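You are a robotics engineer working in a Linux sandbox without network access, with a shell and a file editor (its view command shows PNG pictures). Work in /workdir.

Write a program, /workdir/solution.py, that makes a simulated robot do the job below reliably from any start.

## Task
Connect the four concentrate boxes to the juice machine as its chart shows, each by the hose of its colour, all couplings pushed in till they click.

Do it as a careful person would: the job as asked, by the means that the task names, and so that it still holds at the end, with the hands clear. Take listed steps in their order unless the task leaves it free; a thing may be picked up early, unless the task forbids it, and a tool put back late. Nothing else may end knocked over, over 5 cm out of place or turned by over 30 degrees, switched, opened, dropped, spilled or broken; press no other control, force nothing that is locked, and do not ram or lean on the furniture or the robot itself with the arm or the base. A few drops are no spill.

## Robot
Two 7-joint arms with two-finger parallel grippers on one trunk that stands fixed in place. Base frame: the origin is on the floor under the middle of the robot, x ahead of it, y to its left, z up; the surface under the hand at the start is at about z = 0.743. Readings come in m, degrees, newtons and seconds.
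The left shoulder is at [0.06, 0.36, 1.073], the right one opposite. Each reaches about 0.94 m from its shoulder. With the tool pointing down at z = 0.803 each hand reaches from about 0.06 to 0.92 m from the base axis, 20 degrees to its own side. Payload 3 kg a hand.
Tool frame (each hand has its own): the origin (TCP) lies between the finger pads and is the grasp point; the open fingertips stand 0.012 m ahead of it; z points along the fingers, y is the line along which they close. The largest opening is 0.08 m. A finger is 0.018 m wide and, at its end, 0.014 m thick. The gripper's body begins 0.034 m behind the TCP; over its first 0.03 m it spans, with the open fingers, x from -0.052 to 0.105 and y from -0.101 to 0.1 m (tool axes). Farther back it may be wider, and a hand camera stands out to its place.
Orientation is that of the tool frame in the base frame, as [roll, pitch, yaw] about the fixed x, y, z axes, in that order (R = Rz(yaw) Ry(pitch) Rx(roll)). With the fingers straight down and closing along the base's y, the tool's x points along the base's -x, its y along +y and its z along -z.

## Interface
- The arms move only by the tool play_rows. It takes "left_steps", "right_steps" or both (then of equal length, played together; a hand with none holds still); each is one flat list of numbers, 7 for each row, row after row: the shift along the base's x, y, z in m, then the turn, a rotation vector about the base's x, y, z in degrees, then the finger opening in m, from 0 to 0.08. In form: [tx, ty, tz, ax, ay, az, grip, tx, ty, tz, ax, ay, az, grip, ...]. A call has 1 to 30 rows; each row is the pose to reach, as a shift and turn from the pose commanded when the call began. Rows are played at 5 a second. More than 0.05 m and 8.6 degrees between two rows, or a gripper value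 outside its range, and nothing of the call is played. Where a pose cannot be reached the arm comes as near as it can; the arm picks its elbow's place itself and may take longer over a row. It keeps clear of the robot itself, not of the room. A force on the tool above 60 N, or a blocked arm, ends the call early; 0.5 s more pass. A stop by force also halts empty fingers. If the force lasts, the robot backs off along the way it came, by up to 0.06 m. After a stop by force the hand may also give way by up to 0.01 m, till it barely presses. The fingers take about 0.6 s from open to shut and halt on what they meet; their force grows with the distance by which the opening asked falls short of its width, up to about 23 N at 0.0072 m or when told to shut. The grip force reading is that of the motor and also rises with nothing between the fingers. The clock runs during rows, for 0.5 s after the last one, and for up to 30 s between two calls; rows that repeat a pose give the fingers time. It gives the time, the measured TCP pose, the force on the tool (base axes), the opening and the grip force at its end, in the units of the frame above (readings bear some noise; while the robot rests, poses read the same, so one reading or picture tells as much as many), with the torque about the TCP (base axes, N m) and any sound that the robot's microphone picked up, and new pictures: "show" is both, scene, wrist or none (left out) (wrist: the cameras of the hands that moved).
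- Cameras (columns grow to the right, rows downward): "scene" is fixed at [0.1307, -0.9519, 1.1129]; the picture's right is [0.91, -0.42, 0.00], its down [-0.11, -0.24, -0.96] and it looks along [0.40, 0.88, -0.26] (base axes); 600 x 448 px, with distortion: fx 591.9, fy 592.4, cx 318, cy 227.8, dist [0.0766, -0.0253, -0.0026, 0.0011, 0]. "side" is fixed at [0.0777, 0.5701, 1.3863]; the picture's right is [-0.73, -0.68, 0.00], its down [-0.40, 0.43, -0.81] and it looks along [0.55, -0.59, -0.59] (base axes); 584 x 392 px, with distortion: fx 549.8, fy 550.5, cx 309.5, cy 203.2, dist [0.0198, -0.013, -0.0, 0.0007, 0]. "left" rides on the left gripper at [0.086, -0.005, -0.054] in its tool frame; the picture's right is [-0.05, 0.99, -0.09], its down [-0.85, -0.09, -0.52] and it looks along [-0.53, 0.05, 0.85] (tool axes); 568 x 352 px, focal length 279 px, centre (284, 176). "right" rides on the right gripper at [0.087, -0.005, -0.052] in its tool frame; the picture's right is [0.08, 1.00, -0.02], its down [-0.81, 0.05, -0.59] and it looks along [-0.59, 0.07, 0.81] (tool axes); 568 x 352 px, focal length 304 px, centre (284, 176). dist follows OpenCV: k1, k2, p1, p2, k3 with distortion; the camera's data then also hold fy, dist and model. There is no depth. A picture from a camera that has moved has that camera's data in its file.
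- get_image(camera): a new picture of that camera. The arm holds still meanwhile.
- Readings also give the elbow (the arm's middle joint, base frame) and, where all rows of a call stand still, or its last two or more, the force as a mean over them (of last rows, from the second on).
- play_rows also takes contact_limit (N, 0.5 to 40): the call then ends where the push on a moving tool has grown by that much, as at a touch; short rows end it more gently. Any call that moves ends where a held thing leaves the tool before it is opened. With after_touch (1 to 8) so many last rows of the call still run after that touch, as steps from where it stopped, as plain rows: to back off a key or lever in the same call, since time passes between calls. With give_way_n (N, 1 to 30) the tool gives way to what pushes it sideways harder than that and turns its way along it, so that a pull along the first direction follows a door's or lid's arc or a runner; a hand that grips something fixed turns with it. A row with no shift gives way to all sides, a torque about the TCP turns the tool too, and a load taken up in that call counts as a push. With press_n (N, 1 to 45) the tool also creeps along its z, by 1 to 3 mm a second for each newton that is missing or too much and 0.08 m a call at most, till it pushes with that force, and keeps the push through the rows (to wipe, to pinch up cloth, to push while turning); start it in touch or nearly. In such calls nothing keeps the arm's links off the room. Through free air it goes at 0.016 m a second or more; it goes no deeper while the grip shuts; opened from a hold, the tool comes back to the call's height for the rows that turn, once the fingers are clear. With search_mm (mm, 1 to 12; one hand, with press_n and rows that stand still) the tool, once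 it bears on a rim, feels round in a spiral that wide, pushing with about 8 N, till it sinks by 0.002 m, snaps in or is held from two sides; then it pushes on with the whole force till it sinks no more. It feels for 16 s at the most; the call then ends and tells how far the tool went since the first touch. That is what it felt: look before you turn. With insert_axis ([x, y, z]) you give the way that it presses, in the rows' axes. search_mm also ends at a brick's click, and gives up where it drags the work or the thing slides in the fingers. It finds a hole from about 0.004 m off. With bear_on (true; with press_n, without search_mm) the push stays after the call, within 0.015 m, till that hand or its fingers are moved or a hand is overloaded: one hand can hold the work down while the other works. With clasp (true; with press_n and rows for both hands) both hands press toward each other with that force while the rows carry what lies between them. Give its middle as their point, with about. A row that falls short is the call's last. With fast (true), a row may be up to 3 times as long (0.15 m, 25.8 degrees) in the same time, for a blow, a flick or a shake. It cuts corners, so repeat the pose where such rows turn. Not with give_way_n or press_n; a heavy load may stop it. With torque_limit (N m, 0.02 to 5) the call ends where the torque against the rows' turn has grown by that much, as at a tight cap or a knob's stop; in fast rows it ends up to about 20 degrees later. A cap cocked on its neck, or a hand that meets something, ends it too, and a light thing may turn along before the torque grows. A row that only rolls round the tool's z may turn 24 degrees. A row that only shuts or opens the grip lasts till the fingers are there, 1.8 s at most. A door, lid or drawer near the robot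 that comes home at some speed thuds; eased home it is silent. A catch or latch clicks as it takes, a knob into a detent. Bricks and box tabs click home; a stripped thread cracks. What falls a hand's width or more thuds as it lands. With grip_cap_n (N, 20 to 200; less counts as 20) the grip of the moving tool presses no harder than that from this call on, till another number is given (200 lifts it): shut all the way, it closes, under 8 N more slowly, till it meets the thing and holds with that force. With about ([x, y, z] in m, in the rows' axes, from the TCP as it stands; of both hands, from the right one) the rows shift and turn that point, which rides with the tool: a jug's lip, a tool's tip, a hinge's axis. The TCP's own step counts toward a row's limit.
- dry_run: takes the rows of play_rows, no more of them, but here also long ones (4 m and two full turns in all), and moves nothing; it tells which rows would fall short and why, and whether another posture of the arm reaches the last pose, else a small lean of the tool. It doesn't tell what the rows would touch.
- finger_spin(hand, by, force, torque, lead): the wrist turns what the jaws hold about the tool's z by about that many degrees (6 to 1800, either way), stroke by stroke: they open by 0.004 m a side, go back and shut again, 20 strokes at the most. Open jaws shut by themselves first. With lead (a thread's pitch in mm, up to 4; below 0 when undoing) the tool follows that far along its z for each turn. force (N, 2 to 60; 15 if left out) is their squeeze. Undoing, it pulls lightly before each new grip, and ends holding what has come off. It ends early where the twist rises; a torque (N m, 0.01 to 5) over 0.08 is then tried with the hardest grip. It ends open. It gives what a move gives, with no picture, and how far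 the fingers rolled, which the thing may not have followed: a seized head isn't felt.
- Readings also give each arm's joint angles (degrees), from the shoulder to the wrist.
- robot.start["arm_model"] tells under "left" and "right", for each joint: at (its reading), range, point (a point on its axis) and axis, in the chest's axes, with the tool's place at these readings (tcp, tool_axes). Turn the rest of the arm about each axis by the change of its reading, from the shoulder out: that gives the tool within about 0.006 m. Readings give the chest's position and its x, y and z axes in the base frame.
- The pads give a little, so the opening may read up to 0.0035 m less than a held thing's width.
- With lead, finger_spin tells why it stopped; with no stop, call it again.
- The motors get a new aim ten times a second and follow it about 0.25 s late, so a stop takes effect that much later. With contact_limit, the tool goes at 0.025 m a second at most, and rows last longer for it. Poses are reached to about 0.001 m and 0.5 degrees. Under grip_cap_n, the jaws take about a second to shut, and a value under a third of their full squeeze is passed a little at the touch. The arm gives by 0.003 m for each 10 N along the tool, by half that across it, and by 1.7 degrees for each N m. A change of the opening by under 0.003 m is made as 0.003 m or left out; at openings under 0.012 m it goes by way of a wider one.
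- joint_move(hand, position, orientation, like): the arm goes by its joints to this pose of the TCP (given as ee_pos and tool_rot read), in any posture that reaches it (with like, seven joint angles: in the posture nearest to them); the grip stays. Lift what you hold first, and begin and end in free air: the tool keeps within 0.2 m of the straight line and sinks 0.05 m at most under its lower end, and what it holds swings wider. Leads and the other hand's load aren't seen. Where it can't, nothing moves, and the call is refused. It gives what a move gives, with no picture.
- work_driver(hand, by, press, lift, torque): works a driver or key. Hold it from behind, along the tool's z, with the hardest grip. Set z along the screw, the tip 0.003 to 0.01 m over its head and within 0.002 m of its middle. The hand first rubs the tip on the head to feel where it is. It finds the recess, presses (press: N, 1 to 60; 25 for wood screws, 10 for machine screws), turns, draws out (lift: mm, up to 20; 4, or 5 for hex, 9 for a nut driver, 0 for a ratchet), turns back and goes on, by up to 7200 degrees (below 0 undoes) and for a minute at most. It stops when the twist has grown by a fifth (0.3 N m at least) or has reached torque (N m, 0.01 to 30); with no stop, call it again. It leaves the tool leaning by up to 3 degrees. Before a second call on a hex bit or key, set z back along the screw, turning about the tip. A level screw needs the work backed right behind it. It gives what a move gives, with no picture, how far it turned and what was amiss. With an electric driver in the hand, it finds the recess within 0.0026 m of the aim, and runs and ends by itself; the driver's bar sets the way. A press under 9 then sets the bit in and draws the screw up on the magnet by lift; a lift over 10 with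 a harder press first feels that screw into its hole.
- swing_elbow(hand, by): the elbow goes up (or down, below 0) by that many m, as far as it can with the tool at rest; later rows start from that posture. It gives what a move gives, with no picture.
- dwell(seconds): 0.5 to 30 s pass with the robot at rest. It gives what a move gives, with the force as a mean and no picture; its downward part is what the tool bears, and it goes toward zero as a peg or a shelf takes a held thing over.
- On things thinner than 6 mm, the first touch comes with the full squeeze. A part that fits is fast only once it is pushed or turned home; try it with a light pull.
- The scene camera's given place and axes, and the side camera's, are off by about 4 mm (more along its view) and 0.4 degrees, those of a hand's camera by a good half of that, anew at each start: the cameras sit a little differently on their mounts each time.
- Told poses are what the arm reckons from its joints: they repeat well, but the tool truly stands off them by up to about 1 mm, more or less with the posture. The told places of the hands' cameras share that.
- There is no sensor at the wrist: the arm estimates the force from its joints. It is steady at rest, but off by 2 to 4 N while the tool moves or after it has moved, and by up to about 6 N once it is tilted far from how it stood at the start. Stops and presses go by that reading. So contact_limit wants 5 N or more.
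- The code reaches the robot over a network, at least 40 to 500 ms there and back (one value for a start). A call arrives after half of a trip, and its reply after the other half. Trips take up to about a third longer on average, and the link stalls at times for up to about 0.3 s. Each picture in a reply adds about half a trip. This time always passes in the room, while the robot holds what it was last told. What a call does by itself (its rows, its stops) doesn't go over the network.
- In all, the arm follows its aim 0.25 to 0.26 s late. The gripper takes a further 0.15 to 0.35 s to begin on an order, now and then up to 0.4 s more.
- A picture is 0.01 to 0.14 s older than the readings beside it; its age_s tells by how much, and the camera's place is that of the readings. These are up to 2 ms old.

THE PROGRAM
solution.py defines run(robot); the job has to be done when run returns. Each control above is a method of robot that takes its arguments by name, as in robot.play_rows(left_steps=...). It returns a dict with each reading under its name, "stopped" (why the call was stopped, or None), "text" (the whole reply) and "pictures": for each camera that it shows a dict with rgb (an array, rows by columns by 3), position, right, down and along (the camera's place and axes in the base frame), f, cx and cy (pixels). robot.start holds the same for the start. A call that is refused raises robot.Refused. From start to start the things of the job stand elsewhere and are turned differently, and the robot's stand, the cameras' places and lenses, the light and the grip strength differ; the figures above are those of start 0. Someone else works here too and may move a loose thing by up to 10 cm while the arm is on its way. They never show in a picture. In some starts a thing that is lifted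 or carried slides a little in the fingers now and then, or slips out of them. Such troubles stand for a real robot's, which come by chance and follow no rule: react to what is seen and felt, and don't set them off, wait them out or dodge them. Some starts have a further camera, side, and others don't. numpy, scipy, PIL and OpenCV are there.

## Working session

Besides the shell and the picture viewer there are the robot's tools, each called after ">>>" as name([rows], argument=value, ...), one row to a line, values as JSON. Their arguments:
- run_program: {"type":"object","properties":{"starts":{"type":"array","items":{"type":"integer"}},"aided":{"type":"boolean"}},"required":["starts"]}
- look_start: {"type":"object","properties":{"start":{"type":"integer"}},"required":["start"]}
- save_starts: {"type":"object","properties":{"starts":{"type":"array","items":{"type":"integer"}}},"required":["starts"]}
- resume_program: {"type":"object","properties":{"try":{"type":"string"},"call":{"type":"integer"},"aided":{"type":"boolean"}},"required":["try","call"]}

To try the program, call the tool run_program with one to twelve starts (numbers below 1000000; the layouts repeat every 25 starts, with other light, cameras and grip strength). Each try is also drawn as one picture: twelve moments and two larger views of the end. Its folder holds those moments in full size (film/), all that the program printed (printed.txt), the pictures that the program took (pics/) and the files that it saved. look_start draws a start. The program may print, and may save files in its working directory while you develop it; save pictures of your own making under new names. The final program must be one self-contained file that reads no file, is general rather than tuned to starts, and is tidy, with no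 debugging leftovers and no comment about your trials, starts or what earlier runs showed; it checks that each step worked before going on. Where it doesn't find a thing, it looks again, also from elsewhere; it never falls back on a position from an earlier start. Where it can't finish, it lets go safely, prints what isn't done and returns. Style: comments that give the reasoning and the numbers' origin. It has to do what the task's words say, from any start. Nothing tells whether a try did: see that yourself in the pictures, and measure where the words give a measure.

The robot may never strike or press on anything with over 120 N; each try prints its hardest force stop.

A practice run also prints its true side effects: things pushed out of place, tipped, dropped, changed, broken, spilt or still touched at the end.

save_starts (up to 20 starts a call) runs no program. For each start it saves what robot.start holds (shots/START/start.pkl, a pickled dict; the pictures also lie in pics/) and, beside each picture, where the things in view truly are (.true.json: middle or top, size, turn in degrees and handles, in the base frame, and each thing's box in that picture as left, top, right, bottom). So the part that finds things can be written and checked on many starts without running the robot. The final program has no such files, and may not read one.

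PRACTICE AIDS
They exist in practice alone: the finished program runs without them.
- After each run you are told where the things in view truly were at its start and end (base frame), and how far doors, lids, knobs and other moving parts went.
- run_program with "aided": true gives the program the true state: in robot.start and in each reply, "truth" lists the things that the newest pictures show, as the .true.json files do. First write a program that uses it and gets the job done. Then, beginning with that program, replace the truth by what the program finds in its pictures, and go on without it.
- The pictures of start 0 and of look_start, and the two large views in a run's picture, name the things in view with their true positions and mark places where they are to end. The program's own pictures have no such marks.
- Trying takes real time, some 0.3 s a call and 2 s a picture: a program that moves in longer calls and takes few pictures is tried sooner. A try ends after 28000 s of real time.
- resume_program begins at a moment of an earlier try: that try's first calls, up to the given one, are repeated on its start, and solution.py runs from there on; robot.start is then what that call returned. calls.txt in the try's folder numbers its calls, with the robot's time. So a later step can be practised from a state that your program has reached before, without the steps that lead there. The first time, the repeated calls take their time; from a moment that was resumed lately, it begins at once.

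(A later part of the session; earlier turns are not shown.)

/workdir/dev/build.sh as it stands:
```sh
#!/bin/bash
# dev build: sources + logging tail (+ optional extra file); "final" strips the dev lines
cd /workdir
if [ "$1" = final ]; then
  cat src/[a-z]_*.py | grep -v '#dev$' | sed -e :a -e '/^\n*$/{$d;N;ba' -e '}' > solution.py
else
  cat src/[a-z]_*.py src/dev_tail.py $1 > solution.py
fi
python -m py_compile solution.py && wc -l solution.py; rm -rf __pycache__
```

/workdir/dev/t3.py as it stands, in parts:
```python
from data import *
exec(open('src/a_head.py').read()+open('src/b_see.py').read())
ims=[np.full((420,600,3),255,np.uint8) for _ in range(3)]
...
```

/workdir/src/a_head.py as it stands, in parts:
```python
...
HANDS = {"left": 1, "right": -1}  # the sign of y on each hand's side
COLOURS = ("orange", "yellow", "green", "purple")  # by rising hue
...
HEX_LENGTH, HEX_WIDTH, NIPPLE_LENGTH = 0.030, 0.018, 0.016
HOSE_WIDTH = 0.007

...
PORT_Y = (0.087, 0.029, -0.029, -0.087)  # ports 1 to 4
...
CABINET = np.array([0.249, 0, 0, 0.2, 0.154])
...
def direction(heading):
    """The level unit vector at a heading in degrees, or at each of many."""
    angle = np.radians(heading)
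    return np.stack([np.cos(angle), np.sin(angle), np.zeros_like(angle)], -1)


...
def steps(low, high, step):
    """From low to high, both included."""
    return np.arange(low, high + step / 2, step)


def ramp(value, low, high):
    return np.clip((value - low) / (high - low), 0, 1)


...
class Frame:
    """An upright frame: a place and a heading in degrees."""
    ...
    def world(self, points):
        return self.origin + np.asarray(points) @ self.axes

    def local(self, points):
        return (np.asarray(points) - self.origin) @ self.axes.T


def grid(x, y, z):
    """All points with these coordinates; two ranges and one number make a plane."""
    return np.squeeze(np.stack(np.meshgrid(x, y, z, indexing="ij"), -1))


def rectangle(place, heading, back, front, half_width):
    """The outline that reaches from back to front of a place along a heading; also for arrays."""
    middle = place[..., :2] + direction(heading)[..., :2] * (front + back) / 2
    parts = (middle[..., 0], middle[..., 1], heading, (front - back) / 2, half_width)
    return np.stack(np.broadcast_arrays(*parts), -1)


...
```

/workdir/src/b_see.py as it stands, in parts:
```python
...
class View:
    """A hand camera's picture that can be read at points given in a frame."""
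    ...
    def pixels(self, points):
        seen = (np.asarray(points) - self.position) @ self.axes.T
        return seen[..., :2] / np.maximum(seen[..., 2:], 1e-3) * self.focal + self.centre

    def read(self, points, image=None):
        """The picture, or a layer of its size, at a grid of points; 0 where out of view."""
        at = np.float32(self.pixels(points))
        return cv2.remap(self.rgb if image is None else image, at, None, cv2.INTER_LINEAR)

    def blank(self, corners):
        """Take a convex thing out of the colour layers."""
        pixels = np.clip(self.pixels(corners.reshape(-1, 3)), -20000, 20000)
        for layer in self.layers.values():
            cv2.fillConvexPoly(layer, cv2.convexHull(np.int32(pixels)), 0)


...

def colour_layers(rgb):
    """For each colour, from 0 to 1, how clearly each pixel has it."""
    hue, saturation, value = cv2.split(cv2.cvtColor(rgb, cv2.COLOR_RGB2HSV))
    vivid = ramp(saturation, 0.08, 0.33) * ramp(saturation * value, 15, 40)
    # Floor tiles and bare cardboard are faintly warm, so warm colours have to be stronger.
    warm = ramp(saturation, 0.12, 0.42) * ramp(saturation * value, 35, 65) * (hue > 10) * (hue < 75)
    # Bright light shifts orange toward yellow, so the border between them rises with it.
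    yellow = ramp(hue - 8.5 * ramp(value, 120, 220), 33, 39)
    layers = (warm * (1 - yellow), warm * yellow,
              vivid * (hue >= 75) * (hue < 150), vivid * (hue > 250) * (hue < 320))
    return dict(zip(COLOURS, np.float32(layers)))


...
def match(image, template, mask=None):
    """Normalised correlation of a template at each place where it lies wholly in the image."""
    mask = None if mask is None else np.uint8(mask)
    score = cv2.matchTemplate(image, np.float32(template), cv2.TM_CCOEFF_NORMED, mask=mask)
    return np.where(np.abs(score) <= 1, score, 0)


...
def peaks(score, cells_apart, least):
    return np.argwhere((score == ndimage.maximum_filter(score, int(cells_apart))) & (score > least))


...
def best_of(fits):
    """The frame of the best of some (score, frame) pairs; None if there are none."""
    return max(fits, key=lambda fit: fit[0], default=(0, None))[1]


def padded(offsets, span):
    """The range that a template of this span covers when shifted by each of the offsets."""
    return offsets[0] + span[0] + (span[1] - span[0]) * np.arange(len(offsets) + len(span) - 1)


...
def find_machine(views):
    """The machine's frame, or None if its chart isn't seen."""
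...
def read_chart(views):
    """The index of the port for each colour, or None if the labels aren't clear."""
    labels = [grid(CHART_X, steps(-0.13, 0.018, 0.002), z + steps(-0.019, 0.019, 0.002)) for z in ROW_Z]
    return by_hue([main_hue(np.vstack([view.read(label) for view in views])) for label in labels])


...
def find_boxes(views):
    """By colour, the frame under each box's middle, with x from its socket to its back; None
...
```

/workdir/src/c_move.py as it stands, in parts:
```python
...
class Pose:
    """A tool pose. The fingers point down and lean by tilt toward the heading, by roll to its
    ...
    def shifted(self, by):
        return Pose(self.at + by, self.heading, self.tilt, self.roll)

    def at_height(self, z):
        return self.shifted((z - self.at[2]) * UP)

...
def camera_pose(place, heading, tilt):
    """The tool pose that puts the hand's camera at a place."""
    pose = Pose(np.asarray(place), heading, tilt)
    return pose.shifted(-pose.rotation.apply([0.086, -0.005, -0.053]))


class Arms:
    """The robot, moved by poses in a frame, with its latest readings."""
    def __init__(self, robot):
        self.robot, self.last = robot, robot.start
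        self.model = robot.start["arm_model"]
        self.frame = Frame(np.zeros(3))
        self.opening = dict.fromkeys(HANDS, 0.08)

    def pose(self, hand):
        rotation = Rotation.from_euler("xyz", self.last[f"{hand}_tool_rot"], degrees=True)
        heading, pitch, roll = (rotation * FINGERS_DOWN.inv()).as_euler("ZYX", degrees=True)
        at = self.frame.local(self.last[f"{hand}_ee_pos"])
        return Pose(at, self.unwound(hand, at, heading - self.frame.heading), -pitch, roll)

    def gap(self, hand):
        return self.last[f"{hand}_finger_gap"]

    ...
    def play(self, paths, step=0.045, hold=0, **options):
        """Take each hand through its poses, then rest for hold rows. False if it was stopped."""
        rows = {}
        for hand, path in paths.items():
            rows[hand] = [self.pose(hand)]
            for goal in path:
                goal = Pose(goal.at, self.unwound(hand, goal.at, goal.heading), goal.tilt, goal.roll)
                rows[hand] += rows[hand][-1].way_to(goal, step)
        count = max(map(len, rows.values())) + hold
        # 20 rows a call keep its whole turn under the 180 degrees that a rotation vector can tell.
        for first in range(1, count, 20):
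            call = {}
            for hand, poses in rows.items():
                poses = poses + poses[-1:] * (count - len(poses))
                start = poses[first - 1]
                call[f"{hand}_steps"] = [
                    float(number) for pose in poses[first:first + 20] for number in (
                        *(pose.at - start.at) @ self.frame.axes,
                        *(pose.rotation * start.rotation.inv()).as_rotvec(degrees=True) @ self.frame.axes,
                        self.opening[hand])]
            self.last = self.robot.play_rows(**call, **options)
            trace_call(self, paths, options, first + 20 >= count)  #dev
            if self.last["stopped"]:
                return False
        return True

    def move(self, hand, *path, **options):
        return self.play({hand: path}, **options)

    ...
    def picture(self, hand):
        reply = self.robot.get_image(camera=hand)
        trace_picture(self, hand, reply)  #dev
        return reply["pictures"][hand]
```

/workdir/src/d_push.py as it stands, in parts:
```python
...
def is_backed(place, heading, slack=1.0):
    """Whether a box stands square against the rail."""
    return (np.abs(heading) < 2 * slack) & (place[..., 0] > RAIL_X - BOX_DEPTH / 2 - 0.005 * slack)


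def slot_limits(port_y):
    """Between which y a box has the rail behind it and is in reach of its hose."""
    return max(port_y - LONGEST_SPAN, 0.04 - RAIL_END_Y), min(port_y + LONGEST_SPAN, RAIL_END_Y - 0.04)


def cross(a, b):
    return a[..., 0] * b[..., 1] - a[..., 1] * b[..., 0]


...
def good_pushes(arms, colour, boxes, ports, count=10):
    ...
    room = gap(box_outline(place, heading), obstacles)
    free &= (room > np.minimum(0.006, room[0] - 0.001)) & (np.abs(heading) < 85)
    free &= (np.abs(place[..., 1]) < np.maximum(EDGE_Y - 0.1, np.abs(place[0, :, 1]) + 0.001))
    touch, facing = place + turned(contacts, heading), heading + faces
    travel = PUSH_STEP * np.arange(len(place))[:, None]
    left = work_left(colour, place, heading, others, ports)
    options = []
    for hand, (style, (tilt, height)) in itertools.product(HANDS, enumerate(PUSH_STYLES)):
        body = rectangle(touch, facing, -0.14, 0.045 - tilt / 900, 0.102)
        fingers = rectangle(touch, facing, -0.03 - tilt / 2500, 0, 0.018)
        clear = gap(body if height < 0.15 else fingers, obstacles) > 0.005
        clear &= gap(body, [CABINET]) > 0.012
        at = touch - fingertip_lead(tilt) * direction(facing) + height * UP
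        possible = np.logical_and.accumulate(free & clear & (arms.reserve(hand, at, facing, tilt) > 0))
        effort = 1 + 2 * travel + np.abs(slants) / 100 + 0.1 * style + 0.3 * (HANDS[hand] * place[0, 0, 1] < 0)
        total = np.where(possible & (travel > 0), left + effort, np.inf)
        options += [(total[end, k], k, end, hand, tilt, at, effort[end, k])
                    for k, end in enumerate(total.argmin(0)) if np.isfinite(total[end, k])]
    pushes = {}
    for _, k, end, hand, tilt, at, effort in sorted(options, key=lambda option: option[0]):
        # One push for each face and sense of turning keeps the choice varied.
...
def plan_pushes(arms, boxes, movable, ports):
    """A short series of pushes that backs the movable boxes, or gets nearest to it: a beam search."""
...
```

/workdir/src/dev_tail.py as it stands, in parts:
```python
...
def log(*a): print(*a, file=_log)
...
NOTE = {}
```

```bash
cd /workdir && python - <<'EOF'
s=open('src/b_see.py').read()
s=s.replace('''    def blank(self, corners):''','''    def distance(self, points):
        """How far points are; 10 m more outside the picture or in its last quarter, where the
        fingers are."""
        share = self.pixels(points) / self.rgb.shape[1::-1]
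        hidden = ((share < 0) | (share > [1, 0.75])).any(-1)
        return np.linalg.norm(points - self.position, axis=-1) + 10 * hidden

    def blank(self, corners):''')
s=s.replace('''def colour_layers(rgb):''','''def paint_at(views, colours, points):
    """How clearly a grid of points has one of these colours, each in the nearest view of it."""
    nearest = np.argmin([view.distance(points) for view in views], 0)
    return np.choose(nearest, [view.read(points, sum(view.layers[name] for name in colours)) for view in views])


def colour_layers(rgb):''')
s+='''def trace_hose(views, colour, coupling):
    """Points 1 cm apart from a coupling's middle along its hose, as far as that is seen."""
    points = list(coupling.world(grid(-steps(0, 0.03, 0.01), 0, 0)))
    heading, unseen = coupling.heading + 180, 0
    turns, ahead = steps(-45, 45, 3), steps(0.006, 0.03, 0.003)
    while len(points) < 100 * HOSE_LENGTH and unseen < 5:  # other hoses hide a few cm at most
        rays = points[-1] + direction(heading + turns)[:, None] * ahead[:, None]
        support = np.average(paint_at(views, [colour], rays), 1, 1 / ahead) - np.abs(turns) / 300
        unseen = 0 if support.max() > 0.2 else unseen + 1
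        heading += 0 if unseen else turns[support.argmax()]
        points.append(points[-1] + 0.01 * direction(heading))
    return np.array(points[:len(points) - unseen])


def find_hole(view, guess):
    """The port or socket near a guess, or None: both are a pale ring of 23 mm round a dark hole."""
    step = 0.0005
    span, ys, zs = (steps(-reach, reach, step) for reach in (0.014, 0.015, 0.008))
    radius = np.hypot(*np.meshgrid(span, span))
    ring = ramp(radius, 0.004, 0.006) * ramp(radius, 0.0125, 0.0105)
    face = view.read(guess.world(grid(0, padded(ys, span), padded(zs, span))), view.rgb.min(2))
    score = match(face, ring, radius < 0.014)
    log('hole %.2f' % score.max(), [(round(ys[i], 4), round(zs[j], 4)) for i, j in np.argwhere(score == score.max())])  #dev
    return best_of((score[i, j], Frame(guess.world([0, ys[i], 0]), guess.heading))
                   for i, j in peaks(score, len(ys), 0.55))


'''
open('src/b_see.py','w').write(s)
s=open('src/a_head.py').read()
s=s.replace('HOSE_WIDTH = 0.007','HOSE_LENGTH, HOSE_WIDTH = 0.52, 0.007')
open('src/a_head.py','w').write(s)
s=open('src/c_move.py').read()
s=s.replace('''        self.opening = dict.fromkeys(HANDS, 0.08)
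''','''        self.opening = dict.fromkeys(HANDS, 0.08)
        self.clicks = 0
''')
s=s.replace('''            if self.last["stopped"]:
''','''            self.clicks += any("heard" in line and "snap" in line for line in self.last["text"].splitlines())
            if self.last["stopped"]:
''')
open('src/c_move.py','w').write(s)
s=open('src/d_push.py').read()
s=s.replace('''        body = rectangle(touch, facing, -0.14, 0.045 - tilt / 900, 0.102)
''','''        body = rectangle(touch, facing, -0.14 - tilt / 1500, 0.045 - tilt / 900, 0.102)
        wrist = rectangle(touch, facing, -0.08 - tilt / 320, 0, 0.07)
''').replace('''        clear &= gap(body, [CABINET]) > 0.012
''','''        clear &= np.minimum(gap(body, [CABINET]), gap(wrist, [CABINET])) > 0.012
''')
open('src/d_push.py','w').write(s)
EOF
cat > src/e_bench.py <<'EOF'
# ---------------------------------------------------------------------- looking at the table

# When a look fails, the next one is taken from this much elsewhere.
VIEW_SHIFTS = np.array([[0, 0, 0], [-0.04, 0.08, 0.06], [0.03, -0.08, 0.04]])
TRAVEL_HEIGHT = 0.25  # the tilted hand clears the boxes


class Unfinished(Exception):
    """The job can't be taken any further."""


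class Bench:
    """Where machine and boxes are, and the looks that tell it."""

    def __init__(self, arms):
        self.arms = arms
        self.casts = dict.fromkeys(HANDS, 1.0)
        self.ports, self.boxes = {}, {}

    def view(self, hand):
        return View(self.arms.picture(hand), self.arms.frame, self.casts[hand])

    def overview(self, tilt, shift):
        """A view of each half of the table from above its front edge."""
        self.arms.opening = dict.fromkeys(HANDS, 0.08)
        self.arms.play({hand: [camera_pose(shift + [-0.36, 0.27 * side, 0.5], 0, tilt)]
                        for hand, side in HANDS.items()})
        return [self.view(hand) for hand in HANDS]

    def locate_machine(self):
        """Find the machine, take up its frame and read its chart."""
        for shift in VIEW_SHIFTS:
            self.arms.frame = base = Frame(np.zeros(3))
            self.arms.play({hand: [Pose(shift + [0.45, 0.24 * side, 1.15], -22 * side, 38)]
                            for hand, side in HANDS.items()})
            pictures = {hand: self.arms.picture(hand) for hand in HANDS}
            machine = find_machine([View(picture, base) for picture in pictures.values()])
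            log('machine', machine); NOTE['machine'] = machine and (machine.origin, machine.heading)  #dev
            if machine is None:
                continue
            self.arms.frame, self.casts = machine, dict.fromkeys(HANDS, 1.0)
            self.casts = dict(zip(HANDS, map(colour_cast, self.overview(-7, shift))))
            self.ports = read_chart([View(pictures[hand], machine, self.casts[hand]) for hand in HANDS])
            log('ports', self.ports); NOTE['casts'] = self.casts  #dev
            if self.ports:
                return
        raise Unfinished("the machine's chart can't be read")

    def locate_boxes(self):
        for shift in VIEW_SHIFTS:
            boxes = find_boxes(self.overview(17, shift))
            if boxes:
                self.boxes = boxes
                NOTE['boxes'] = {c: (b.origin, b.heading) for c, b in boxes.items()}  #dev
                return
        raise Unfinished("the four boxes can't be made out")

    def approach(self, hand, pose):
        """Bring a hand over a pose, from the front so as to miss the machine; the other one makes room."""
        other, = HANDS.keys() - {hand}
        over = pose.at_height(TRAVEL_HEIGHT)
        ahead = over.shifted(min(0, -0.15 - pose.at[0]) * direction(0))
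        aside = Pose(self.arms.frame.local([0.4, 0.55 * HANDS[other], 1.2]), 0)
        return self.arms.play({hand: [ahead, over], other: [aside]})


# --------------------------------------------------------------------------- backing the boxes

def do_push(bench, push):
    arms, hand, path = bench.arms, push.hand, push.path
    ready = path[0].shifted(-0.012 * direction(path[0].heading))
    if is_backed(push.result.origin, push.result.heading):
        path = path + [path[-1].shifted(0.015 * direction(0))]  # the rail ends this push
    arms.opening[hand] = 0
    if bench.approach(hand, ready) and arms.move(hand, ready, step=0.02):
        arms.move(hand, *path[:-1:3], path[-1], contact_limit=26)  # well above a box's friction
        here = arms.pose(hand)
        arms.move(hand, here.shifted(-0.008 * direction(here.heading)))
    over = arms.pose(hand).at_height(TRAVEL_HEIGHT)
    arms.move(hand, over, over.shifted(min(0, -0.15 - over.at[0]) * direction(0)))


def back_boxes(bench, colours):
    """Push these boxes square against the rail, with a new look after a push on each side."""
    for _ in range(10):
        bench.locate_boxes()
        plans = []
        for side in HANDS.values():
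            movable = [colour for colour in colours if bench.boxes[colour].origin[1] * side > 0]
            if not all(is_ready(bench.boxes[colour], bench.ports[colour]) for colour in movable):
                plans.append(plan_pushes(bench.arms, bench.boxes, movable, bench.ports))
                log('plan', ['%s %s t%d n%d > %.3f %.3f %.0f' % (p.colour, p.hand, p.path[0].tilt, len(p.path), *p.result.origin[:2], p.result.heading) for p in plans[-1]])  #dev
        if not any(plans):
            return
        for plan in filter(None, plans):
            do_push(bench, plan[0])


EOF
python - <<'EOF'
s=open('src/d_push.py').read()
s=s.replace('''def cross(a, b):''','''def is_ready(box, port):
    """Whether a box may stay as it is, allowing for the cameras' errors."""
    low, high = slot_limits(PORT_Y[port])
    return is_backed(box.origin, box.heading, slack=1.7) and low - 0.02 < box.origin[1] < high + 0.02


def cross(a, b):''')
open('src/d_push.py','w').write(s)
EOF
cat > dev/run_push.py <<'EOF'
def run(robot):
    b = Bench(Arms(robot)); b.locate_machine(); back_boxes(b, COLOURS)
    print('ready', {c: bool(is_ready(b.boxes[c], b.ports[c])) for c in COLOURS})
EOF
dev/build.sh dev/run_push.py; python dev/t4.py
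```

```text
751 solution.py
200 || oL t45>1 gL t25>0 || yR t25>-1 pR t45>-1 0.9s
202 || oL t45>17 oL t25>0 gL t45>1 || yR t45>-1 pR t45>-1 1.3s
204 || oL t45>1 gL t45>1 || yR t25>0 pR t45>-1 0.9s
206 || oL t45>41 oL t25>5 gL t45>1 oL t25>0 || yR t45>-17 yR t45>-1 pR t45>-1 2.0s
208 || oL t25>-41 oL t45>-1 gL t25>0 || yR t45>-28 pR t45>1 yR t25>-1 1.6s
213 || oL t45>16 oL t25>1 gL t45>1 || pR t25>-1 yR t25>1 1.2s
216 || oL t45>18 oL t25>1 FAIL || yR t45>-28 yR t25>-1 pR t45>-1 2.7s
218 || gL t25>0 oL t45>-1 || pR t25>1 yR t45>1 0.7s
219 || oL t45>25 gL t25>-1 oL t45>0 || yR t45>-12 yR t25>-1 pR t45>0 1.7s
220 || oL t45>1 gL t45>0 || pR t45>-1 yR t45>1 0.9s
222 || oL t25>0 gL t45>1 || pR t45>0 yR t45>-1 0.9s
224 || oL t25>-45 oL t45>-1 gL t45>1 || yR t45>-23 yR t25>-1 pR t45>0 1.7s
301 || oL t45>14 oL t45>1 gL t45>1 || pR t25>1 yR t25>1 1.3s
305 || oL t25>1 gL t45>0 gL t25>0 || yR t25>34 yR t45>1 pR t45>0 1.7s
307 || gL t45>0 oL t45>-1 || pR t25>-1 yR t45>0 0.9s
309 || oL t45>1 gL t45>0 || pR t25>0 yR t45>-1 0.9s
310 || gL t25>-1 oL t45>-1 || pR t25>1 yR t45>1 0.9s
311 || oL t25>0 gL t45>0 || yR t45>1 pR t25>0 0.8s
312 || gL t45>0 oL t45>0 || yR t25>0 pR t45>-1 0.9s
314 || oL t45>0 gL t25>1 oL t45>0 || yR t45>-1 pR t45>0 1.3s
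315 || oL t45>0 gL t45>1 || yR t45>-42 yR t25>-1 pR t45>1 1.2s
317 || gL t25>0 oL t45>1 || pR t45>0 yR t45>0 0.8s
321 || oL t45>26 oL t25>1 gL t45>0 || yR t25>0 pR t45>-1 1.2s
```

>>> run_program(starts=[202,206,208,216,219,224,305,315], aided=true)

```text
start 202: the program ran to its end; ended at 206 s after 101 calls; force stops 0; side effects: none; picture: runs/012_start202/film.png
truly, at the start (base frame, m): orange hose middle [0.593, -0.114, 0.74]; orange coupling middle [0.656, 0.161, 0.744], turned -14.0 degrees; orange coupling middle [0.587, -0.4, 0.744], turned 86.0 degrees; green hose middle [0.44, -0.269, 0.74]; green coupling middle [0.46, 0.015, 0.744], turned 102.0 degrees; green coupling middle [0.422, -0.553, 0.744], turned 154.0 degrees; purple hose middle [0.543, -0.286, 0.742]; purple coupling middle [0.582, -0.008, 0.745], turned -87.0 degrees; purple coupling middle [0.507, -0.563, 0.744], turned -170.0 degrees; yellow hose middle [0.492, -0.168, 0.74]; yellow coupling middle [0.509, 0.117, 0.744], turned 142.0 degrees; yellow coupling middle [0.474, -0.454, 0.744], turned 167.0 degrees; apple concentrate box middle [0.758, 0.029, 0.83], turned -79.0 degrees; orange concentrate box middle [0.811, 0.193, 0.83], turned -64.0 degrees; grape concentrate box middle [0.721, -0.494, 0.83], turned -102.0 degrees; pineapple concentrate box middle [0.728, -0.643, 0.83], turned -106.0 degrees
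truly, at the end (base frame, m): orange hose middle [0.593, -0.114, 0.74]; orange coupling middle [0.656, 0.161, 0.744], turned -14.0 degrees; orange coupling middle [0.587, -0.4, 0.744], turned 86.0 degrees; green hose middle [0.44, -0.269, 0.74]; green coupling middle [0.46, 0.015, 0.744], turned 102.0 degrees; green coupling middle [0.422, -0.553, 0.744], turned 154.0 degrees; purple hose middle [0.543, -0.286, 0.742]; purple coupling middle [0.582, -0.008, 0.745], turned -87.0 degrees; purple coupling middle [0.507, -0.563, 0.744], turned -170.0 degrees; yellow hose middle [0.492, -0.168, 0.74]; yellow coupling middle [0.509, 0.117, 0.744], turned 142.0 degrees; yellow coupling middle [0.474, -0.454, 0.744], turned 167.0 degrees; grape concentrate box middle [0.721, -0.494, 0.83], turned -102.0 degrees; pineapple concentrate box middle [0.736, -0.649, 0.83], turned -97.0 degrees
ready {'orange': True, 'yellow': True, 'green': True, 'purple': False}

start 206: the program ran to its end; ended at 320 s after 136 calls; force stops 3, the hardest at 60 N; side effects: none; picture: runs/012_start206/film.png
truly, at the start (base frame, m): orange hose middle [0.613, -0.057, 0.749]; orange coupling middle [0.613, 0.229, 0.753], turned 172.0 degrees; orange coupling middle [0.613, -0.343, 0.753], turned 140.0 degrees; green hose middle [0.483, -0.097, 0.751]; green coupling middle [0.421, 0.173, 0.753], turned -12.0 degrees; green coupling middle [0.481, -0.381, 0.753], turned 155.0 degrees; purple hose middle [0.625, -0.135, 0.751]; purple coupling middle [0.69, 0.143, 0.753], turned 160.0 degrees; purple coupling middle [0.578, -0.417, 0.753], turned 5.0 degrees; yellow hose middle [0.495, 0.003, 0.75]; yellow coupling middle [0.511, 0.285, 0.753], turned -5.0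 degrees; yellow coupling middle [0.527, -0.269, 0.754], turned -68.0 degrees; apple concentrate box middle [0.746, 0.27, 0.839], turned -64.0 degrees; orange concentrate box middle [0.753, 0.471, 0.839], turned -29.0 degrees; grape concentrate box middle [0.746, -0.248, 0.839], turned -99.0 degrees; pineapple concentrate box middle [0.783, -0.461, 0.839], turned -122.0 degrees
truly, at the end (base frame, m): orange hose middle [0.613, -0.057, 0.749]; orange coupling middle [0.613, 0.229, 0.753], turned 172.0 degrees; orange coupling middle [0.613, -0.343, 0.753], turned 140.0 degrees; green hose middle [0.483, -0.097, 0.751]; green coupling middle [0.421, 0.173, 0.753], turned -12.0 degrees; green coupling middle [0.481, -0.381, 0.753], turned 155.0 degrees; purple hose middle [0.625, -0.135, 0.751]; purple coupling middle [0.69, 0.143, 0.753], turned 160.0 degrees; purple coupling middle [0.578, -0.417, 0.753], turned 5.0 degrees; yellow hose middle [0.495, 0.003, 0.75]; yellow coupling middle [0.511, 0.285, 0.753], turned -5.0 degrees; yellow coupling middle [0.527, -0.269, 0.754], turned -68.0 degrees; grape concentrate box middle [0.805, -0.254, 0.839], turned -90.0 degrees; pineapple concentrate box middle [0.805, -0.441, 0.839], turned -90.0 degrees
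ready {'orange': False, 'yellow': False, 'green': False, 'purple': False}

start 208: the program ran to its end; ended at 340 s after 136 calls; force stops 4, the hardest at 70 N; side effects: none; picture: runs/012_start208/film.png
truly, at the start (base frame, m): orange hose middle [0.583, 0.082, 0.746]; orange coupling middle [0.547, 0.365, 0.749], turned 10.0 degrees; orange coupling middle [0.664, -0.191, 0.749], turned -170.0 degrees; green hose middle [0.417, -0.08, 0.745]; green coupling middle [0.493, 0.183, 0.749], turned -129.0 degrees; green coupling middle [0.469, -0.349, 0.749], turned -160.0 degrees; purple hose middle [0.58, -0.038, 0.746]; purple coupling middle [0.519, 0.231, 0.749], turned 59.0 degrees; purple coupling middle [0.675, -0.288, 0.749], turned -139.0 degrees; yellow hose middle [0.452, -0.015, 0.744]; yellow coupling middle [0.44, 0.268, 0.749], turned 170.0 degrees; yellow coupling middle [0.525, -0.281, 0.749], turned -159.0 degrees; grape concentrate box middle [0.76, -0.205, 0.835], turned -81.0 degrees; orange concentrate box middle [0.726, 0.445, 0.835], turned -144.0 degrees; apple concentrate box middle [0.767, 0.237, 0.835], turned -85.0 degrees; pineapple concentrate box middle [0.737, -0.433, 0.835], turned -165.0 degrees
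truly, at the end (base frame, m): orange hose middle [0.583, 0.082, 0.746]; orange coupling middle [0.547, 0.365, 0.749], turned 10.0 degrees; orange coupling middle [0.664, -0.191, 0.749], turned -170.0 degrees; green hose middle [0.417, -0.08, 0.745]; green coupling middle [0.493, 0.183, 0.749], turned -129.0 degrees; green coupling middle [0.469, -0.349, 0.749], turned -160.0 degrees; purple hose middle [0.58, -0.038, 0.746]; purple coupling middle [0.519, 0.231, 0.749], turned 59.0 degrees; purple coupling middle [0.675, -0.288, 0.749], turned -139.0 degrees; yellow hose middle [0.452, -0.015, 0.744]; yellow coupling middle [0.44, 0.268, 0.749], turned 170.0 degrees; yellow coupling middle [0.525, -0.281, 0.749], turned -159.0 degrees; pineapple concentrate box middle [0.824, -0.409, 0.835], turned -89.0 degrees; grape concentrate box middle [0.796, -0.203, 0.835], turned -82.0 degrees
ready {'orange': True, 'yellow': False, 'green': False, 'purple': False}

start 216: the program ran to its end; ended at 260 s after 116 calls; force stops 1, the hardest at 60 N; side effects: none; picture: runs/012_start216/film.png
truly, at the start (base frame, m): orange hose middle [0.674, -0.074, 0.753]; orange coupling middle [0.688, 0.212, 0.756], turned 169.0 degrees; orange coupling middle [0.682, -0.357, 0.756], turned -7.0 degrees; green hose middle [0.602, -0.255, 0.752]; green coupling middle [0.549, 0.026, 0.756], turned -79.0 degrees; green coupling middle [0.648, -0.538, 0.756], turned 162.0 degrees; purple hose middle [0.683, -0.179, 0.752]; purple coupling middle [0.781, 0.085, 0.756], turned 80.0 degrees; purple coupling middle [0.685, -0.449, 0.756], turned -164.0 degrees; yellow hose middle [0.564, -0.01, 0.752]; yellow coupling middle [0.673, 0.253, 0.756],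 turned 102.0 degrees; yellow coupling middle [0.484, -0.28, 0.756], turned 161.0 degrees; grape concentrate box middle [0.8, -0.354, 0.842], turned -117.0 degrees; apple concentrate box middle [0.875, 0.127, 0.842], turned -146.0 degrees; pineapple concentrate box middle [0.783, -0.525, 0.842], turned -139.0 degrees; orange concentrate box middle [0.808, 0.321, 0.842], turned -55.0 degrees
truly, at the end (base frame, m): orange hose middle [0.674, -0.074, 0.753]; orange coupling middle [0.688, 0.212, 0.756], turned 169.0 degrees; orange coupling middle [0.682, -0.357, 0.756], turned -7.0 degrees; green hose middle [0.602, -0.255, 0.752]; green coupling middle [0.549, 0.026, 0.756], turned -79.0 degrees; green coupling middle [0.648, -0.538, 0.756], turned 162.0 degrees; purple hose middle [0.683, -0.179, 0.752]; purple coupling middle [0.781, 0.085, 0.756], turned 80.0 degrees; purple coupling middle [0.685, -0.449, 0.756], turned -164.0 degrees; yellow hose middle [0.564, -0.01, 0.752]; yellow coupling middle [0.673, 0.253, 0.756], turned 102.0 degrees; yellow coupling middle [0.484, -0.28, 0.756], turned 161.0 degrees; orange concentrate box middle [0.909, 0.286, 0.842], turned -95.0 degrees; apple concentrate box middle [0.875, 0.127, 0.842], turned -146.0 degrees
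ready {'orange': False, 'yellow': True, 'green': False, 'purple': True}

start 219: the program ran to its end; ended at 283 s after 126 calls; force stops 0; side effects: none; picture: runs/012_start219/film.png
truly, at the start (base frame, m): orange hose middle [0.678, 0.077, 0.752]; orange coupling middle [0.605, 0.348, 0.756], turned -167.0 degrees; orange coupling middle [0.668, -0.203, 0.756], turned 13.0 degrees; green hose middle [0.466, -0.014, 0.752]; green coupling middle [0.452, 0.271, 0.756], turned 106.0 degrees; green coupling middle [0.469, -0.301, 0.756], turned 137.0 degrees; purple hose middle [0.604, -0.09, 0.752]; purple coupling middle [0.641, 0.193, 0.756], turned 119.0 degrees; purple coupling middle [0.575, -0.374, 0.756], turned 157.0 degrees; yellow hose middle [0.577, -0.032, 0.752]; yellow coupling middle [0.591, 0.244, 0.756], turned 170.0 degrees; yellow coupling middle [0.499, -0.305, 0.756], turned 153.0 degrees; apple concentrate box middle [0.789, 0.185, 0.842], turned -111.0 degrees; grape concentrate box middle [0.793, -0.34, 0.842], turned -94.0 degrees; orange concentrate box middle [0.824, 0.376, 0.842], turned -48.0 degrees; pineapple concentrate box middle [0.745, -0.507, 0.842], turned -124.0 degrees
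truly, at the end (base frame, m): orange hose middle [0.678, 0.077, 0.752]; orange coupling middle [0.605, 0.348, 0.756], turned -161.0 degrees; orange coupling middle [0.668, -0.203, 0.756], turned 162.0 degrees; green hose middle [0.466, -0.014, 0.752]; green coupling middle [0.452, 0.271, 0.756], turned 106.0 degrees; green coupling middle [0.469, -0.301, 0.756], turned 137.0 degrees; purple hose middle [0.604, -0.09, 0.752]; purple coupling middle [0.641, 0.193, 0.756], turned 119.0 degrees; purple coupling middle [0.575, -0.374, 0.756], turned 157.0 degrees; yellow hose middle [0.577, -0.032, 0.752]; yellow coupling middle [0.591, 0.244, 0.756], turned 170.0 degrees; yellow coupling middle [0.499, -0.305, 0.756], turned 153.0 degrees; orange concentrate box middle [0.851, 0.388, 0.842], turned -94.0 degrees; apple concentrate box middle [0.813, 0.158, 0.842], turned -97.0 degrees
ready {'orange': True, 'yellow': True, 'green': False, 'purple': True}

start 224: the program ran to its end; ended at 211 s after 106 calls; force stops 3, the hardest at 60 N; side effects: none; picture: runs/012_start224/film.png
truly, at the start (base frame, m): orange hose middle [0.601, -0.027, 0.738]; orange coupling middle [0.601, 0.259, 0.741], turned 170.0 degrees; orange coupling middle [0.581, -0.313, 0.742], turned -97.0 degrees; green hose middle [0.431, -0.19, 0.737]; green coupling middle [0.376, 0.091, 0.741], turned 87.0 degrees; green coupling middle [0.463, -0.475, 0.741], turned 116.0 degrees; purple hose middle [0.554, -0.107, 0.737]; purple coupling middle [0.553, 0.173, 0.741], turned -16.0 degrees; purple coupling middle [0.64, -0.375, 0.741], turned 158.0 degrees; yellow hose middle [0.501, 0.033, 0.737]; yellow coupling middle [0.511, 0.319, 0.741], turned -14.0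 degrees; yellow coupling middle [0.513, -0.253, 0.741], turned 175.0 degrees; grape concentrate box middle [0.749, -0.337, 0.827], turned -98.0 degrees; apple concentrate box middle [0.727, 0.14, 0.827], turned -61.0 degrees; orange concentrate box middle [0.733, 0.342, 0.827], turned -133.0 degrees; pineapple concentrate box middle [0.761, -0.516, 0.827], turned -130.0 degrees
truly, at the end (base frame, m): orange hose middle [0.601, -0.027, 0.738]; orange coupling middle [0.601, 0.259, 0.741], turned 170.0 degrees; orange coupling middle [0.581, -0.313, 0.742], turned -97.0 degrees; green hose middle [0.431, -0.19, 0.737]; green coupling middle [0.376, 0.091, 0.741], turned 87.0 degrees; green coupling middle [0.463, -0.475, 0.741], turned 116.0 degrees; purple hose middle [0.554, -0.107, 0.737]; purple coupling middle [0.553, 0.173, 0.741], turned -16.0 degrees; purple coupling middle [0.64, -0.375, 0.741], turned 158.0 degrees; yellow hose middle [0.501, 0.033, 0.737]; yellow coupling middle [0.511, 0.319, 0.741], turned -14.0 degrees; yellow coupling middle [0.513, -0.253, 0.741], turned 175.0 degrees; apple concentrate box middle [0.777, 0.167, 0.827], turned -87.0 degrees; orange concentrate box middle [0.754, 0.362, 0.827], turned -110.0 degrees
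ready {'orange': False, 'yellow': True, 'green': False, 'purple': True}

start 305: the program ran to its end; ended at 243 s after 121 calls; force stops 2, the hardest at 60 N; side effects: none; picture: runs/012_start305/film.png
truly, at the start (base frame, m): orange hose middle [0.643, -0.003, 0.75]; orange coupling middle [0.644, 0.283, 0.755], turned 27.0 degrees; orange coupling middle [0.683, -0.283, 0.755], turned 172.0 degrees; green hose middle [0.457, -0.087, 0.75]; green coupling middle [0.506, 0.193, 0.755], turned 84.0 degrees; green coupling middle [0.471, -0.366, 0.755], turned -180.0 degrees; purple hose middle [0.557, -0.215, 0.75]; purple coupling middle [0.549, 0.071, 0.755], turned 63.0 degrees; purple coupling middle [0.57, -0.501, 0.755], turned 157.0 degrees; yellow hose middle [0.596, -0.113, 0.75]; yellow coupling middle [0.569, 0.172, 0.755], turned 8.0 degrees; yellow coupling middle [0.628, -0.397, 0.755], turned -179.0 degrees; apple concentrate box middle [0.752, 0.106, 0.841], turned -97.0 degrees; orange concentrate box middle [0.791, 0.267, 0.841], turned -66.0 degrees; grape concentrate box middle [0.78, -0.358, 0.841], turned -90.0 degrees; pineapple concentrate box middle [0.741, -0.54, 0.841], turned -41.0 degrees
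truly, at the end (base frame, m): orange hose middle [0.643, -0.003, 0.75]; orange coupling middle [0.644, 0.283, 0.755], turned 27.0 degrees; orange coupling middle [0.683, -0.283, 0.755], turned 172.0 degrees; green hose middle [0.457, -0.087, 0.75]; green coupling middle [0.506, 0.193, 0.755], turned 84.0 degrees; green coupling middle [0.471, -0.366, 0.755], turned -180.0 degrees; purple hose middle [0.557, -0.215, 0.75]; purple coupling middle [0.549, 0.071, 0.755], turned 63.0 degrees; purple coupling middle [0.57, -0.501, 0.755], turned 157.0 degrees; yellow hose middle [0.596, -0.113, 0.75]; yellow coupling middle [0.569, 0.172, 0.755], turned 8.0 degrees; yellow coupling middle [0.628, -0.397, 0.755], turned -179.0 degrees; apple concentrate box middle [0.752, 0.106, 0.841], turned -97.0 degrees; orange concentrate box middle [0.838, 0.297, 0.841], turned -92.0 degrees
ready {'orange': True, 'yellow': True, 'green': False, 'purple': True}

start 315: the program ran to its end; ended at 296 s after 136 calls; force stops 1, the hardest at 60 N; side effects: none; picture: runs/012_start315/film.png
truly, at the start (base frame, m): orange hose middle [0.683, -0.029, 0.756]; orange coupling middle [0.663, 0.257, 0.759], turned 171.0 degrees; orange coupling middle [0.734, -0.31, 0.759], turned 21.0 degrees; green hose middle [0.493, 0.025, 0.754]; green coupling middle [0.462, 0.308, 0.759], turned 32.0 degrees; green coupling middle [0.589, -0.237, 0.759], turned -156.0 degrees; purple hose middle [0.619, -0.122, 0.754]; purple coupling middle [0.573, 0.159, 0.759], turned 13.0 degrees; purple coupling middle [0.723, -0.387, 0.759], turned 74.0 degrees; yellow hose middle [0.676, -0.095, 0.756]; yellow coupling middle [0.755, 0.173, 0.759], turned 172.0 degrees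; yellow coupling middle [0.604, -0.363, 0.759], turned -13.0 degrees; grape concentrate box middle [0.853, -0.245, 0.845], turned -77.0 degrees; apple concentrate box middle [0.842, 0.225, 0.845], turned -69.0 degrees; orange concentrate box middle [0.832, 0.367, 0.845], turned -76.0 degrees; pineapple concentrate box middle [0.876, -0.472, 0.845], turned -112.0 degrees
truly, at the end (base frame, m): orange hose middle [0.683, -0.029, 0.756]; orange coupling middle [0.663, 0.257, 0.759], turned 171.0 degrees; orange coupling middle [0.734, -0.31, 0.759], turned 21.0 degrees; green hose middle [0.493, 0.025, 0.754]; green coupling middle [0.462, 0.308, 0.759], turned 32.0 degrees; green coupling middle [0.589, -0.237, 0.759], turned -156.0 degrees; purple hose middle [0.619, -0.122, 0.754]; purple coupling middle [0.573, 0.159, 0.759], turned 13.0 degrees; purple coupling middle [0.723, -0.387, 0.759], turned 74.0 degrees; yellow hose middle [0.676, -0.095, 0.756]; yellow coupling middle [0.755, 0.173, 0.759], turned 174.0 degrees; yellow coupling middle [0.604, -0.363, 0.759], turned -13.0 degrees; grape concentrate box middle [0.863, -0.24, 0.845], turned -82.0 degrees; pineapple concentrate box middle [0.879, -0.428, 0.845], turned -121.0 degrees
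ready {'orange': False, 'yellow': False, 'green': False, 'purple': False}
```

```bash
cd /workdir && cut -c1-230 runs/012_start202/log.txt | sed -n 13,100p | grep -v picture | grep -v ' 0\.4[0-9]* *\] '
```

```text
boxes 0.91 h83 0.060 0.430 33 | 0.94 h131 0.026 0.260 18 | 0.93 h334 0.047 -0.262 -5 | 0.89 h105 0.073 -0.406 -9
plan ['orange left t45 n12 > 0.073 0.396 18', 'orange left t25 n11 > 0.084 0.422 1', 'green left t45 n17 > 0.087 0.276 2']
plan ['yellow right t45 n7 > 0.086 -0.416 -1', 'purple right t45 n8 > 0.080 -0.264 -1']
  c10 t23.1 l [0.0688 0.5291 0.2497] -57 45 0 F [1.3, 1.4, 2.4] gap 0.0    
  c11 t25.8 l [0.0676 0.5325 0.0999] -57 45 -0 F [2.8, 0.6, 2.5] gap 0.0    
  c12 t29.4 l [0.1117 0.4823 0.1003] -73 45 0 F [1.0, 6.3, 2.3] gap 0.0  {'contact_limit': 26}  
  c13 t30.3 l [0.1099 0.4861 0.1001] -72 45 0 F [0.9, 0.5, 1.6] gap 0.0    
  c14 t33.2 l [-0.1499  0.4863  0.2503] -72 45 0 F [3.4, 0.5, 2.0] gap 0.0    
  c16 t39.3 r [-0.0385 -0.424   0.1006] -9 45 0 F [1.1, -0.5, 0.6] gap 0.0    
  c17 t42.5 r [-0.0075 -0.4504  0.0987] -1 45 -0 F [-3.8, -0.7, 2.9] gap 0.0  {'contact_limit': 26} the force on the tool changed by as much as was asked; the c 
  c18 t43.5 r [-0.0145 -0.4493  0.099 ] -1 45 -0 F [0.4, -1.4, 1.7] gap 0.0    
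  c19 t45.8 r [-0.1501 -0.4489  0.2503] -1 45 -0 F [1.1, -0.4, 1.5] gap 0.0    
boxes 0.92 h82 0.073 0.400 16 | 0.93 h131 0.026 0.259 17 | 0.92 h334 0.047 -0.262 -5 | 0.87 h104 0.081 -0.412 0
plan ['orange left t25 n11 > 0.088 0.425 1', 'green left t45 n17 > 0.087 0.274 1']
plan ['purple right t45 n8 > 0.080 -0.264 -1']
  c23 t53.9 l [-0.0295  0.3725  0.2501] 16 25 -0 F [-0.7, 0.0, 1.0] gap 0.0    
  c24 t55.5 l [-0.0277  0.3701  0.1778] 16 25 -0 F [0.2, 0.0, 2.3] gap 0.0    
  c25 t59.0 l [-0.0101  0.4182  0.1794] 2 24 -0 F [-6.9, -0.1, 5.6] gap 0.0  {'contact_limit': 26} the force on the tool changed by as much as was asked; the c 
  c26 t60.0 l [-0.016  0.419  0.178] 2 25 0 F [0.3, 0.7, 1.8] gap 0.0    
  c27 t61.7 l [-0.1503  0.4187  0.2506] 2 25 0 F [1.7, 0.5, 1.6] gap 0.0    
  c28 t64.7 r [-0.0617 -0.2706  0.25  ] -5 45 0 F [0.8, 0.3, 2.7] gap 0.0    
  c29 t66.7 r [-0.0598 -0.27    0.1542] -5 45 0 F [0.9, 0.0, 0.5] gap 0.0 MISS 0.054   ['right hand out of reach, approached as far as the arm can: row 6 (row 6: joint 6 at its end (1 is at the shoulder); short by 0.016 m and 0.0 
  c30 t67.6 r [-0.0582 -0.2704  0.1493] -5 44 0 F [0.1, -0.1, -0.2] gap 0.0 MISS 0.077 {'contact_limit': 26}  ['right hand out of reach, approached as far as the arm can: row 1 (row 1: joint 6 at its end (1 is at the shoulder); sh
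  c32 t70.5 r [-0.15   -0.2693  0.2486] -4 44 -0 F [0.5, -1.0, 0.6] gap 0.0    
boxes 0.91 h82 0.084 0.427 0 | 0.94 h131 0.026 0.260 18 | 0.93 h334 0.048 -0.262 -5 | 0.87 h104 0.082 -0.412 0
plan ['green left t45 n17 > 0.087 0.276 2']
plan ['purple right t45 n8 > 0.081 -0.264 -1']
  c36 t77.9 l [-0.0868  0.2598  0.2501] 18 45 -0 F [-0.2, -0.4, 4.3] gap 0.0    
  c37 t80.3 l [-0.0851  0.2598  0.1002] 18 45 -1 F [-0.3, -0.7, 4.5] gap 0.0    
  c38 t85.1 l [-0.0115  0.3034  0.1002] 3 44 -0 F [-6.6, 0.7, 4.6] gap 0.0  {'contact_limit': 26} the force on the tool changed by as much as was asked; the c 
  c39 t86.0 l [-0.0186  0.3033  0.0996] 3 45 1 F [0.9, -0.7, 2.8] gap 0.0    
  c40 t88.2 l [-0.1501  0.3031  0.2509] 3 45 0 F [0.9, -1.5, 2.4] gap 0.0    
  c41 t92.3 r [-0.0604 -0.2697  0.25  ] -5 45 -0 F [0.1, 0.4, 1.2] gap 0.0    
  c42 t94.2 r [-0.0594 -0.2698  0.1554] -5 45 -0 F [-0.4, -0.7, 1.7] gap 0.0 MISS 0.055   ['right hand out of reach, approached as far as the arm can: row 6 (row 6: joint 6 at its end (1 is at the shoulder); short by 0.017 m and 0
  c43 t95.2 r [-0.0573 -0.2698  0.1492] -5 44 0 F [0.1, -0.3, 0.7] gap 0.0 MISS 0.077 {'contact_limit': 26}  ['right hand out of reach, approached as far as the arm can: row 1 (row 1: joint 6 at its end (1 is at the shoulder); sho
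  c44 t96.3 r [-0.0643 -0.2693  0.1506] -5 44 0 F [-0.2, -0.4, 1.0] gap 0.0    
  c45 t98.1 r [-0.1505 -0.2695  0.2484] -5 45 0 F [1.5, -0.8, 1.0] gap 0.0    
boxes 0.91 h81 0.084 0.427 0 | 0.93 h131 0.084 0.273 0 | 0.93 h334 0.047 -0.262 -5 | 0.88 h104 0.081 -0.412 0
plan ['purple right t45 n8 > 0.080 -0.264 -1']
  c49 t107.4 r [-0.0609 -0.2698  0.2495] -5 45 0 F [-0.9, -1.7, 1.1] gap 0.0    
  c50 t109.3 r [-0.0599 -0.2703  0.1552] -5 45 -0 F [0.8, -2.5, 2.1] gap 0.0 MISS 0.055   ['right hand out of reach, approached as far as the arm can: row 6 (row 6: joint 6 at its end (1 is at the shoulder); short by 0.017 m and 0
  c51 t110.3 r [-0.0582 -0.2704  0.1488] -5 44 -0 F [1.0, -2.4, 1.9] gap 0.0 MISS 0.077 {'contact_limit': 26}  ['right hand out of reach, approached as far as the arm can: row 1 (row 1: joint 6 at its end (1 is at the shoulder); s
  c52 t111.4 r [-0.0659 -0.2698  0.15  ] -5 44 0 F [0.1, -0.4, 1.5] gap 0.0    
  c53 t113.1 r [-0.1505 -0.2691  0.2489] -5 44 -0 F [0.7, -1.5, 0.7] gap 0.0    
boxes 0.91 h81 0.084 0.428 0 | 0.93 h131 0.084 0.273 0 | 0.93 h334 0.047 -0.262 -5 | 0.88 h104 0.081 -0.412 0
plan ['purple right t45 n8 > 0.080 -0.264 -1']
  c57 t122.7 r [-0.0607 -0.272   0.2502] -5 45 0 F [0.1, -1.7, 0.9] gap 0.0    
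  c58 t124.6 r [-0.0598 -0.2699  0.1543] -5 45 -0 F [-0.1, -0.8, 1.2] gap 0.0 MISS 0.054   ['right hand out of reach, approached as far as the arm can: row 6 (row 6: joint 6 at its end (1 is at the shoulder); short by 0.017 m and 
  c59 t125.6 r [-0.0578 -0.2709  0.1483] -5 44 0 F [-0.1, -0.1, 1.7] gap 0.0 MISS 0.076 {'contact_limit': 26}  ['right hand out of reach, approached as far as the arm can: row 1 (row 1: joint 6 at its end (1 is at the shoulder); s
  c60 t126.7 r [-0.0653 -0.27    0.1492] -5 44 0 F [-0.4, -1.1, 1.8] gap 0.0    
  c61 t129.2 r [-0.1499 -0.2692  0.249 ] -5 44 -0 F [-0.2, -1.4, 1.2] gap 0.0    
boxes 0.92 h81 0.084 0.427 0 | 0.93 h131 0.084 0.273 0 | 0.93 h334 0.047 -0.262 -5 | 0.88 h104 0.081 -0.412 0
plan ['purple right t45 n8 > 0.080 -0.264 -1']
  c65 t138.9 r [-0.0615 -0.2702  0.2498] -5 45 -0 F [-1.0, 0.6, 1.0] gap 0.0    
  c66 t140.8 r [-0.0604 -0.2709  0.1546] -5 44 0 F [-0.9, -1.3, 1.3] gap 0.0 MISS 0.055   ['right hand out of reach, approached as far as the arm can: row 6 (row 6: joint 6 at its end (1 is at the shoulder); short by 0.017 m and 0
```

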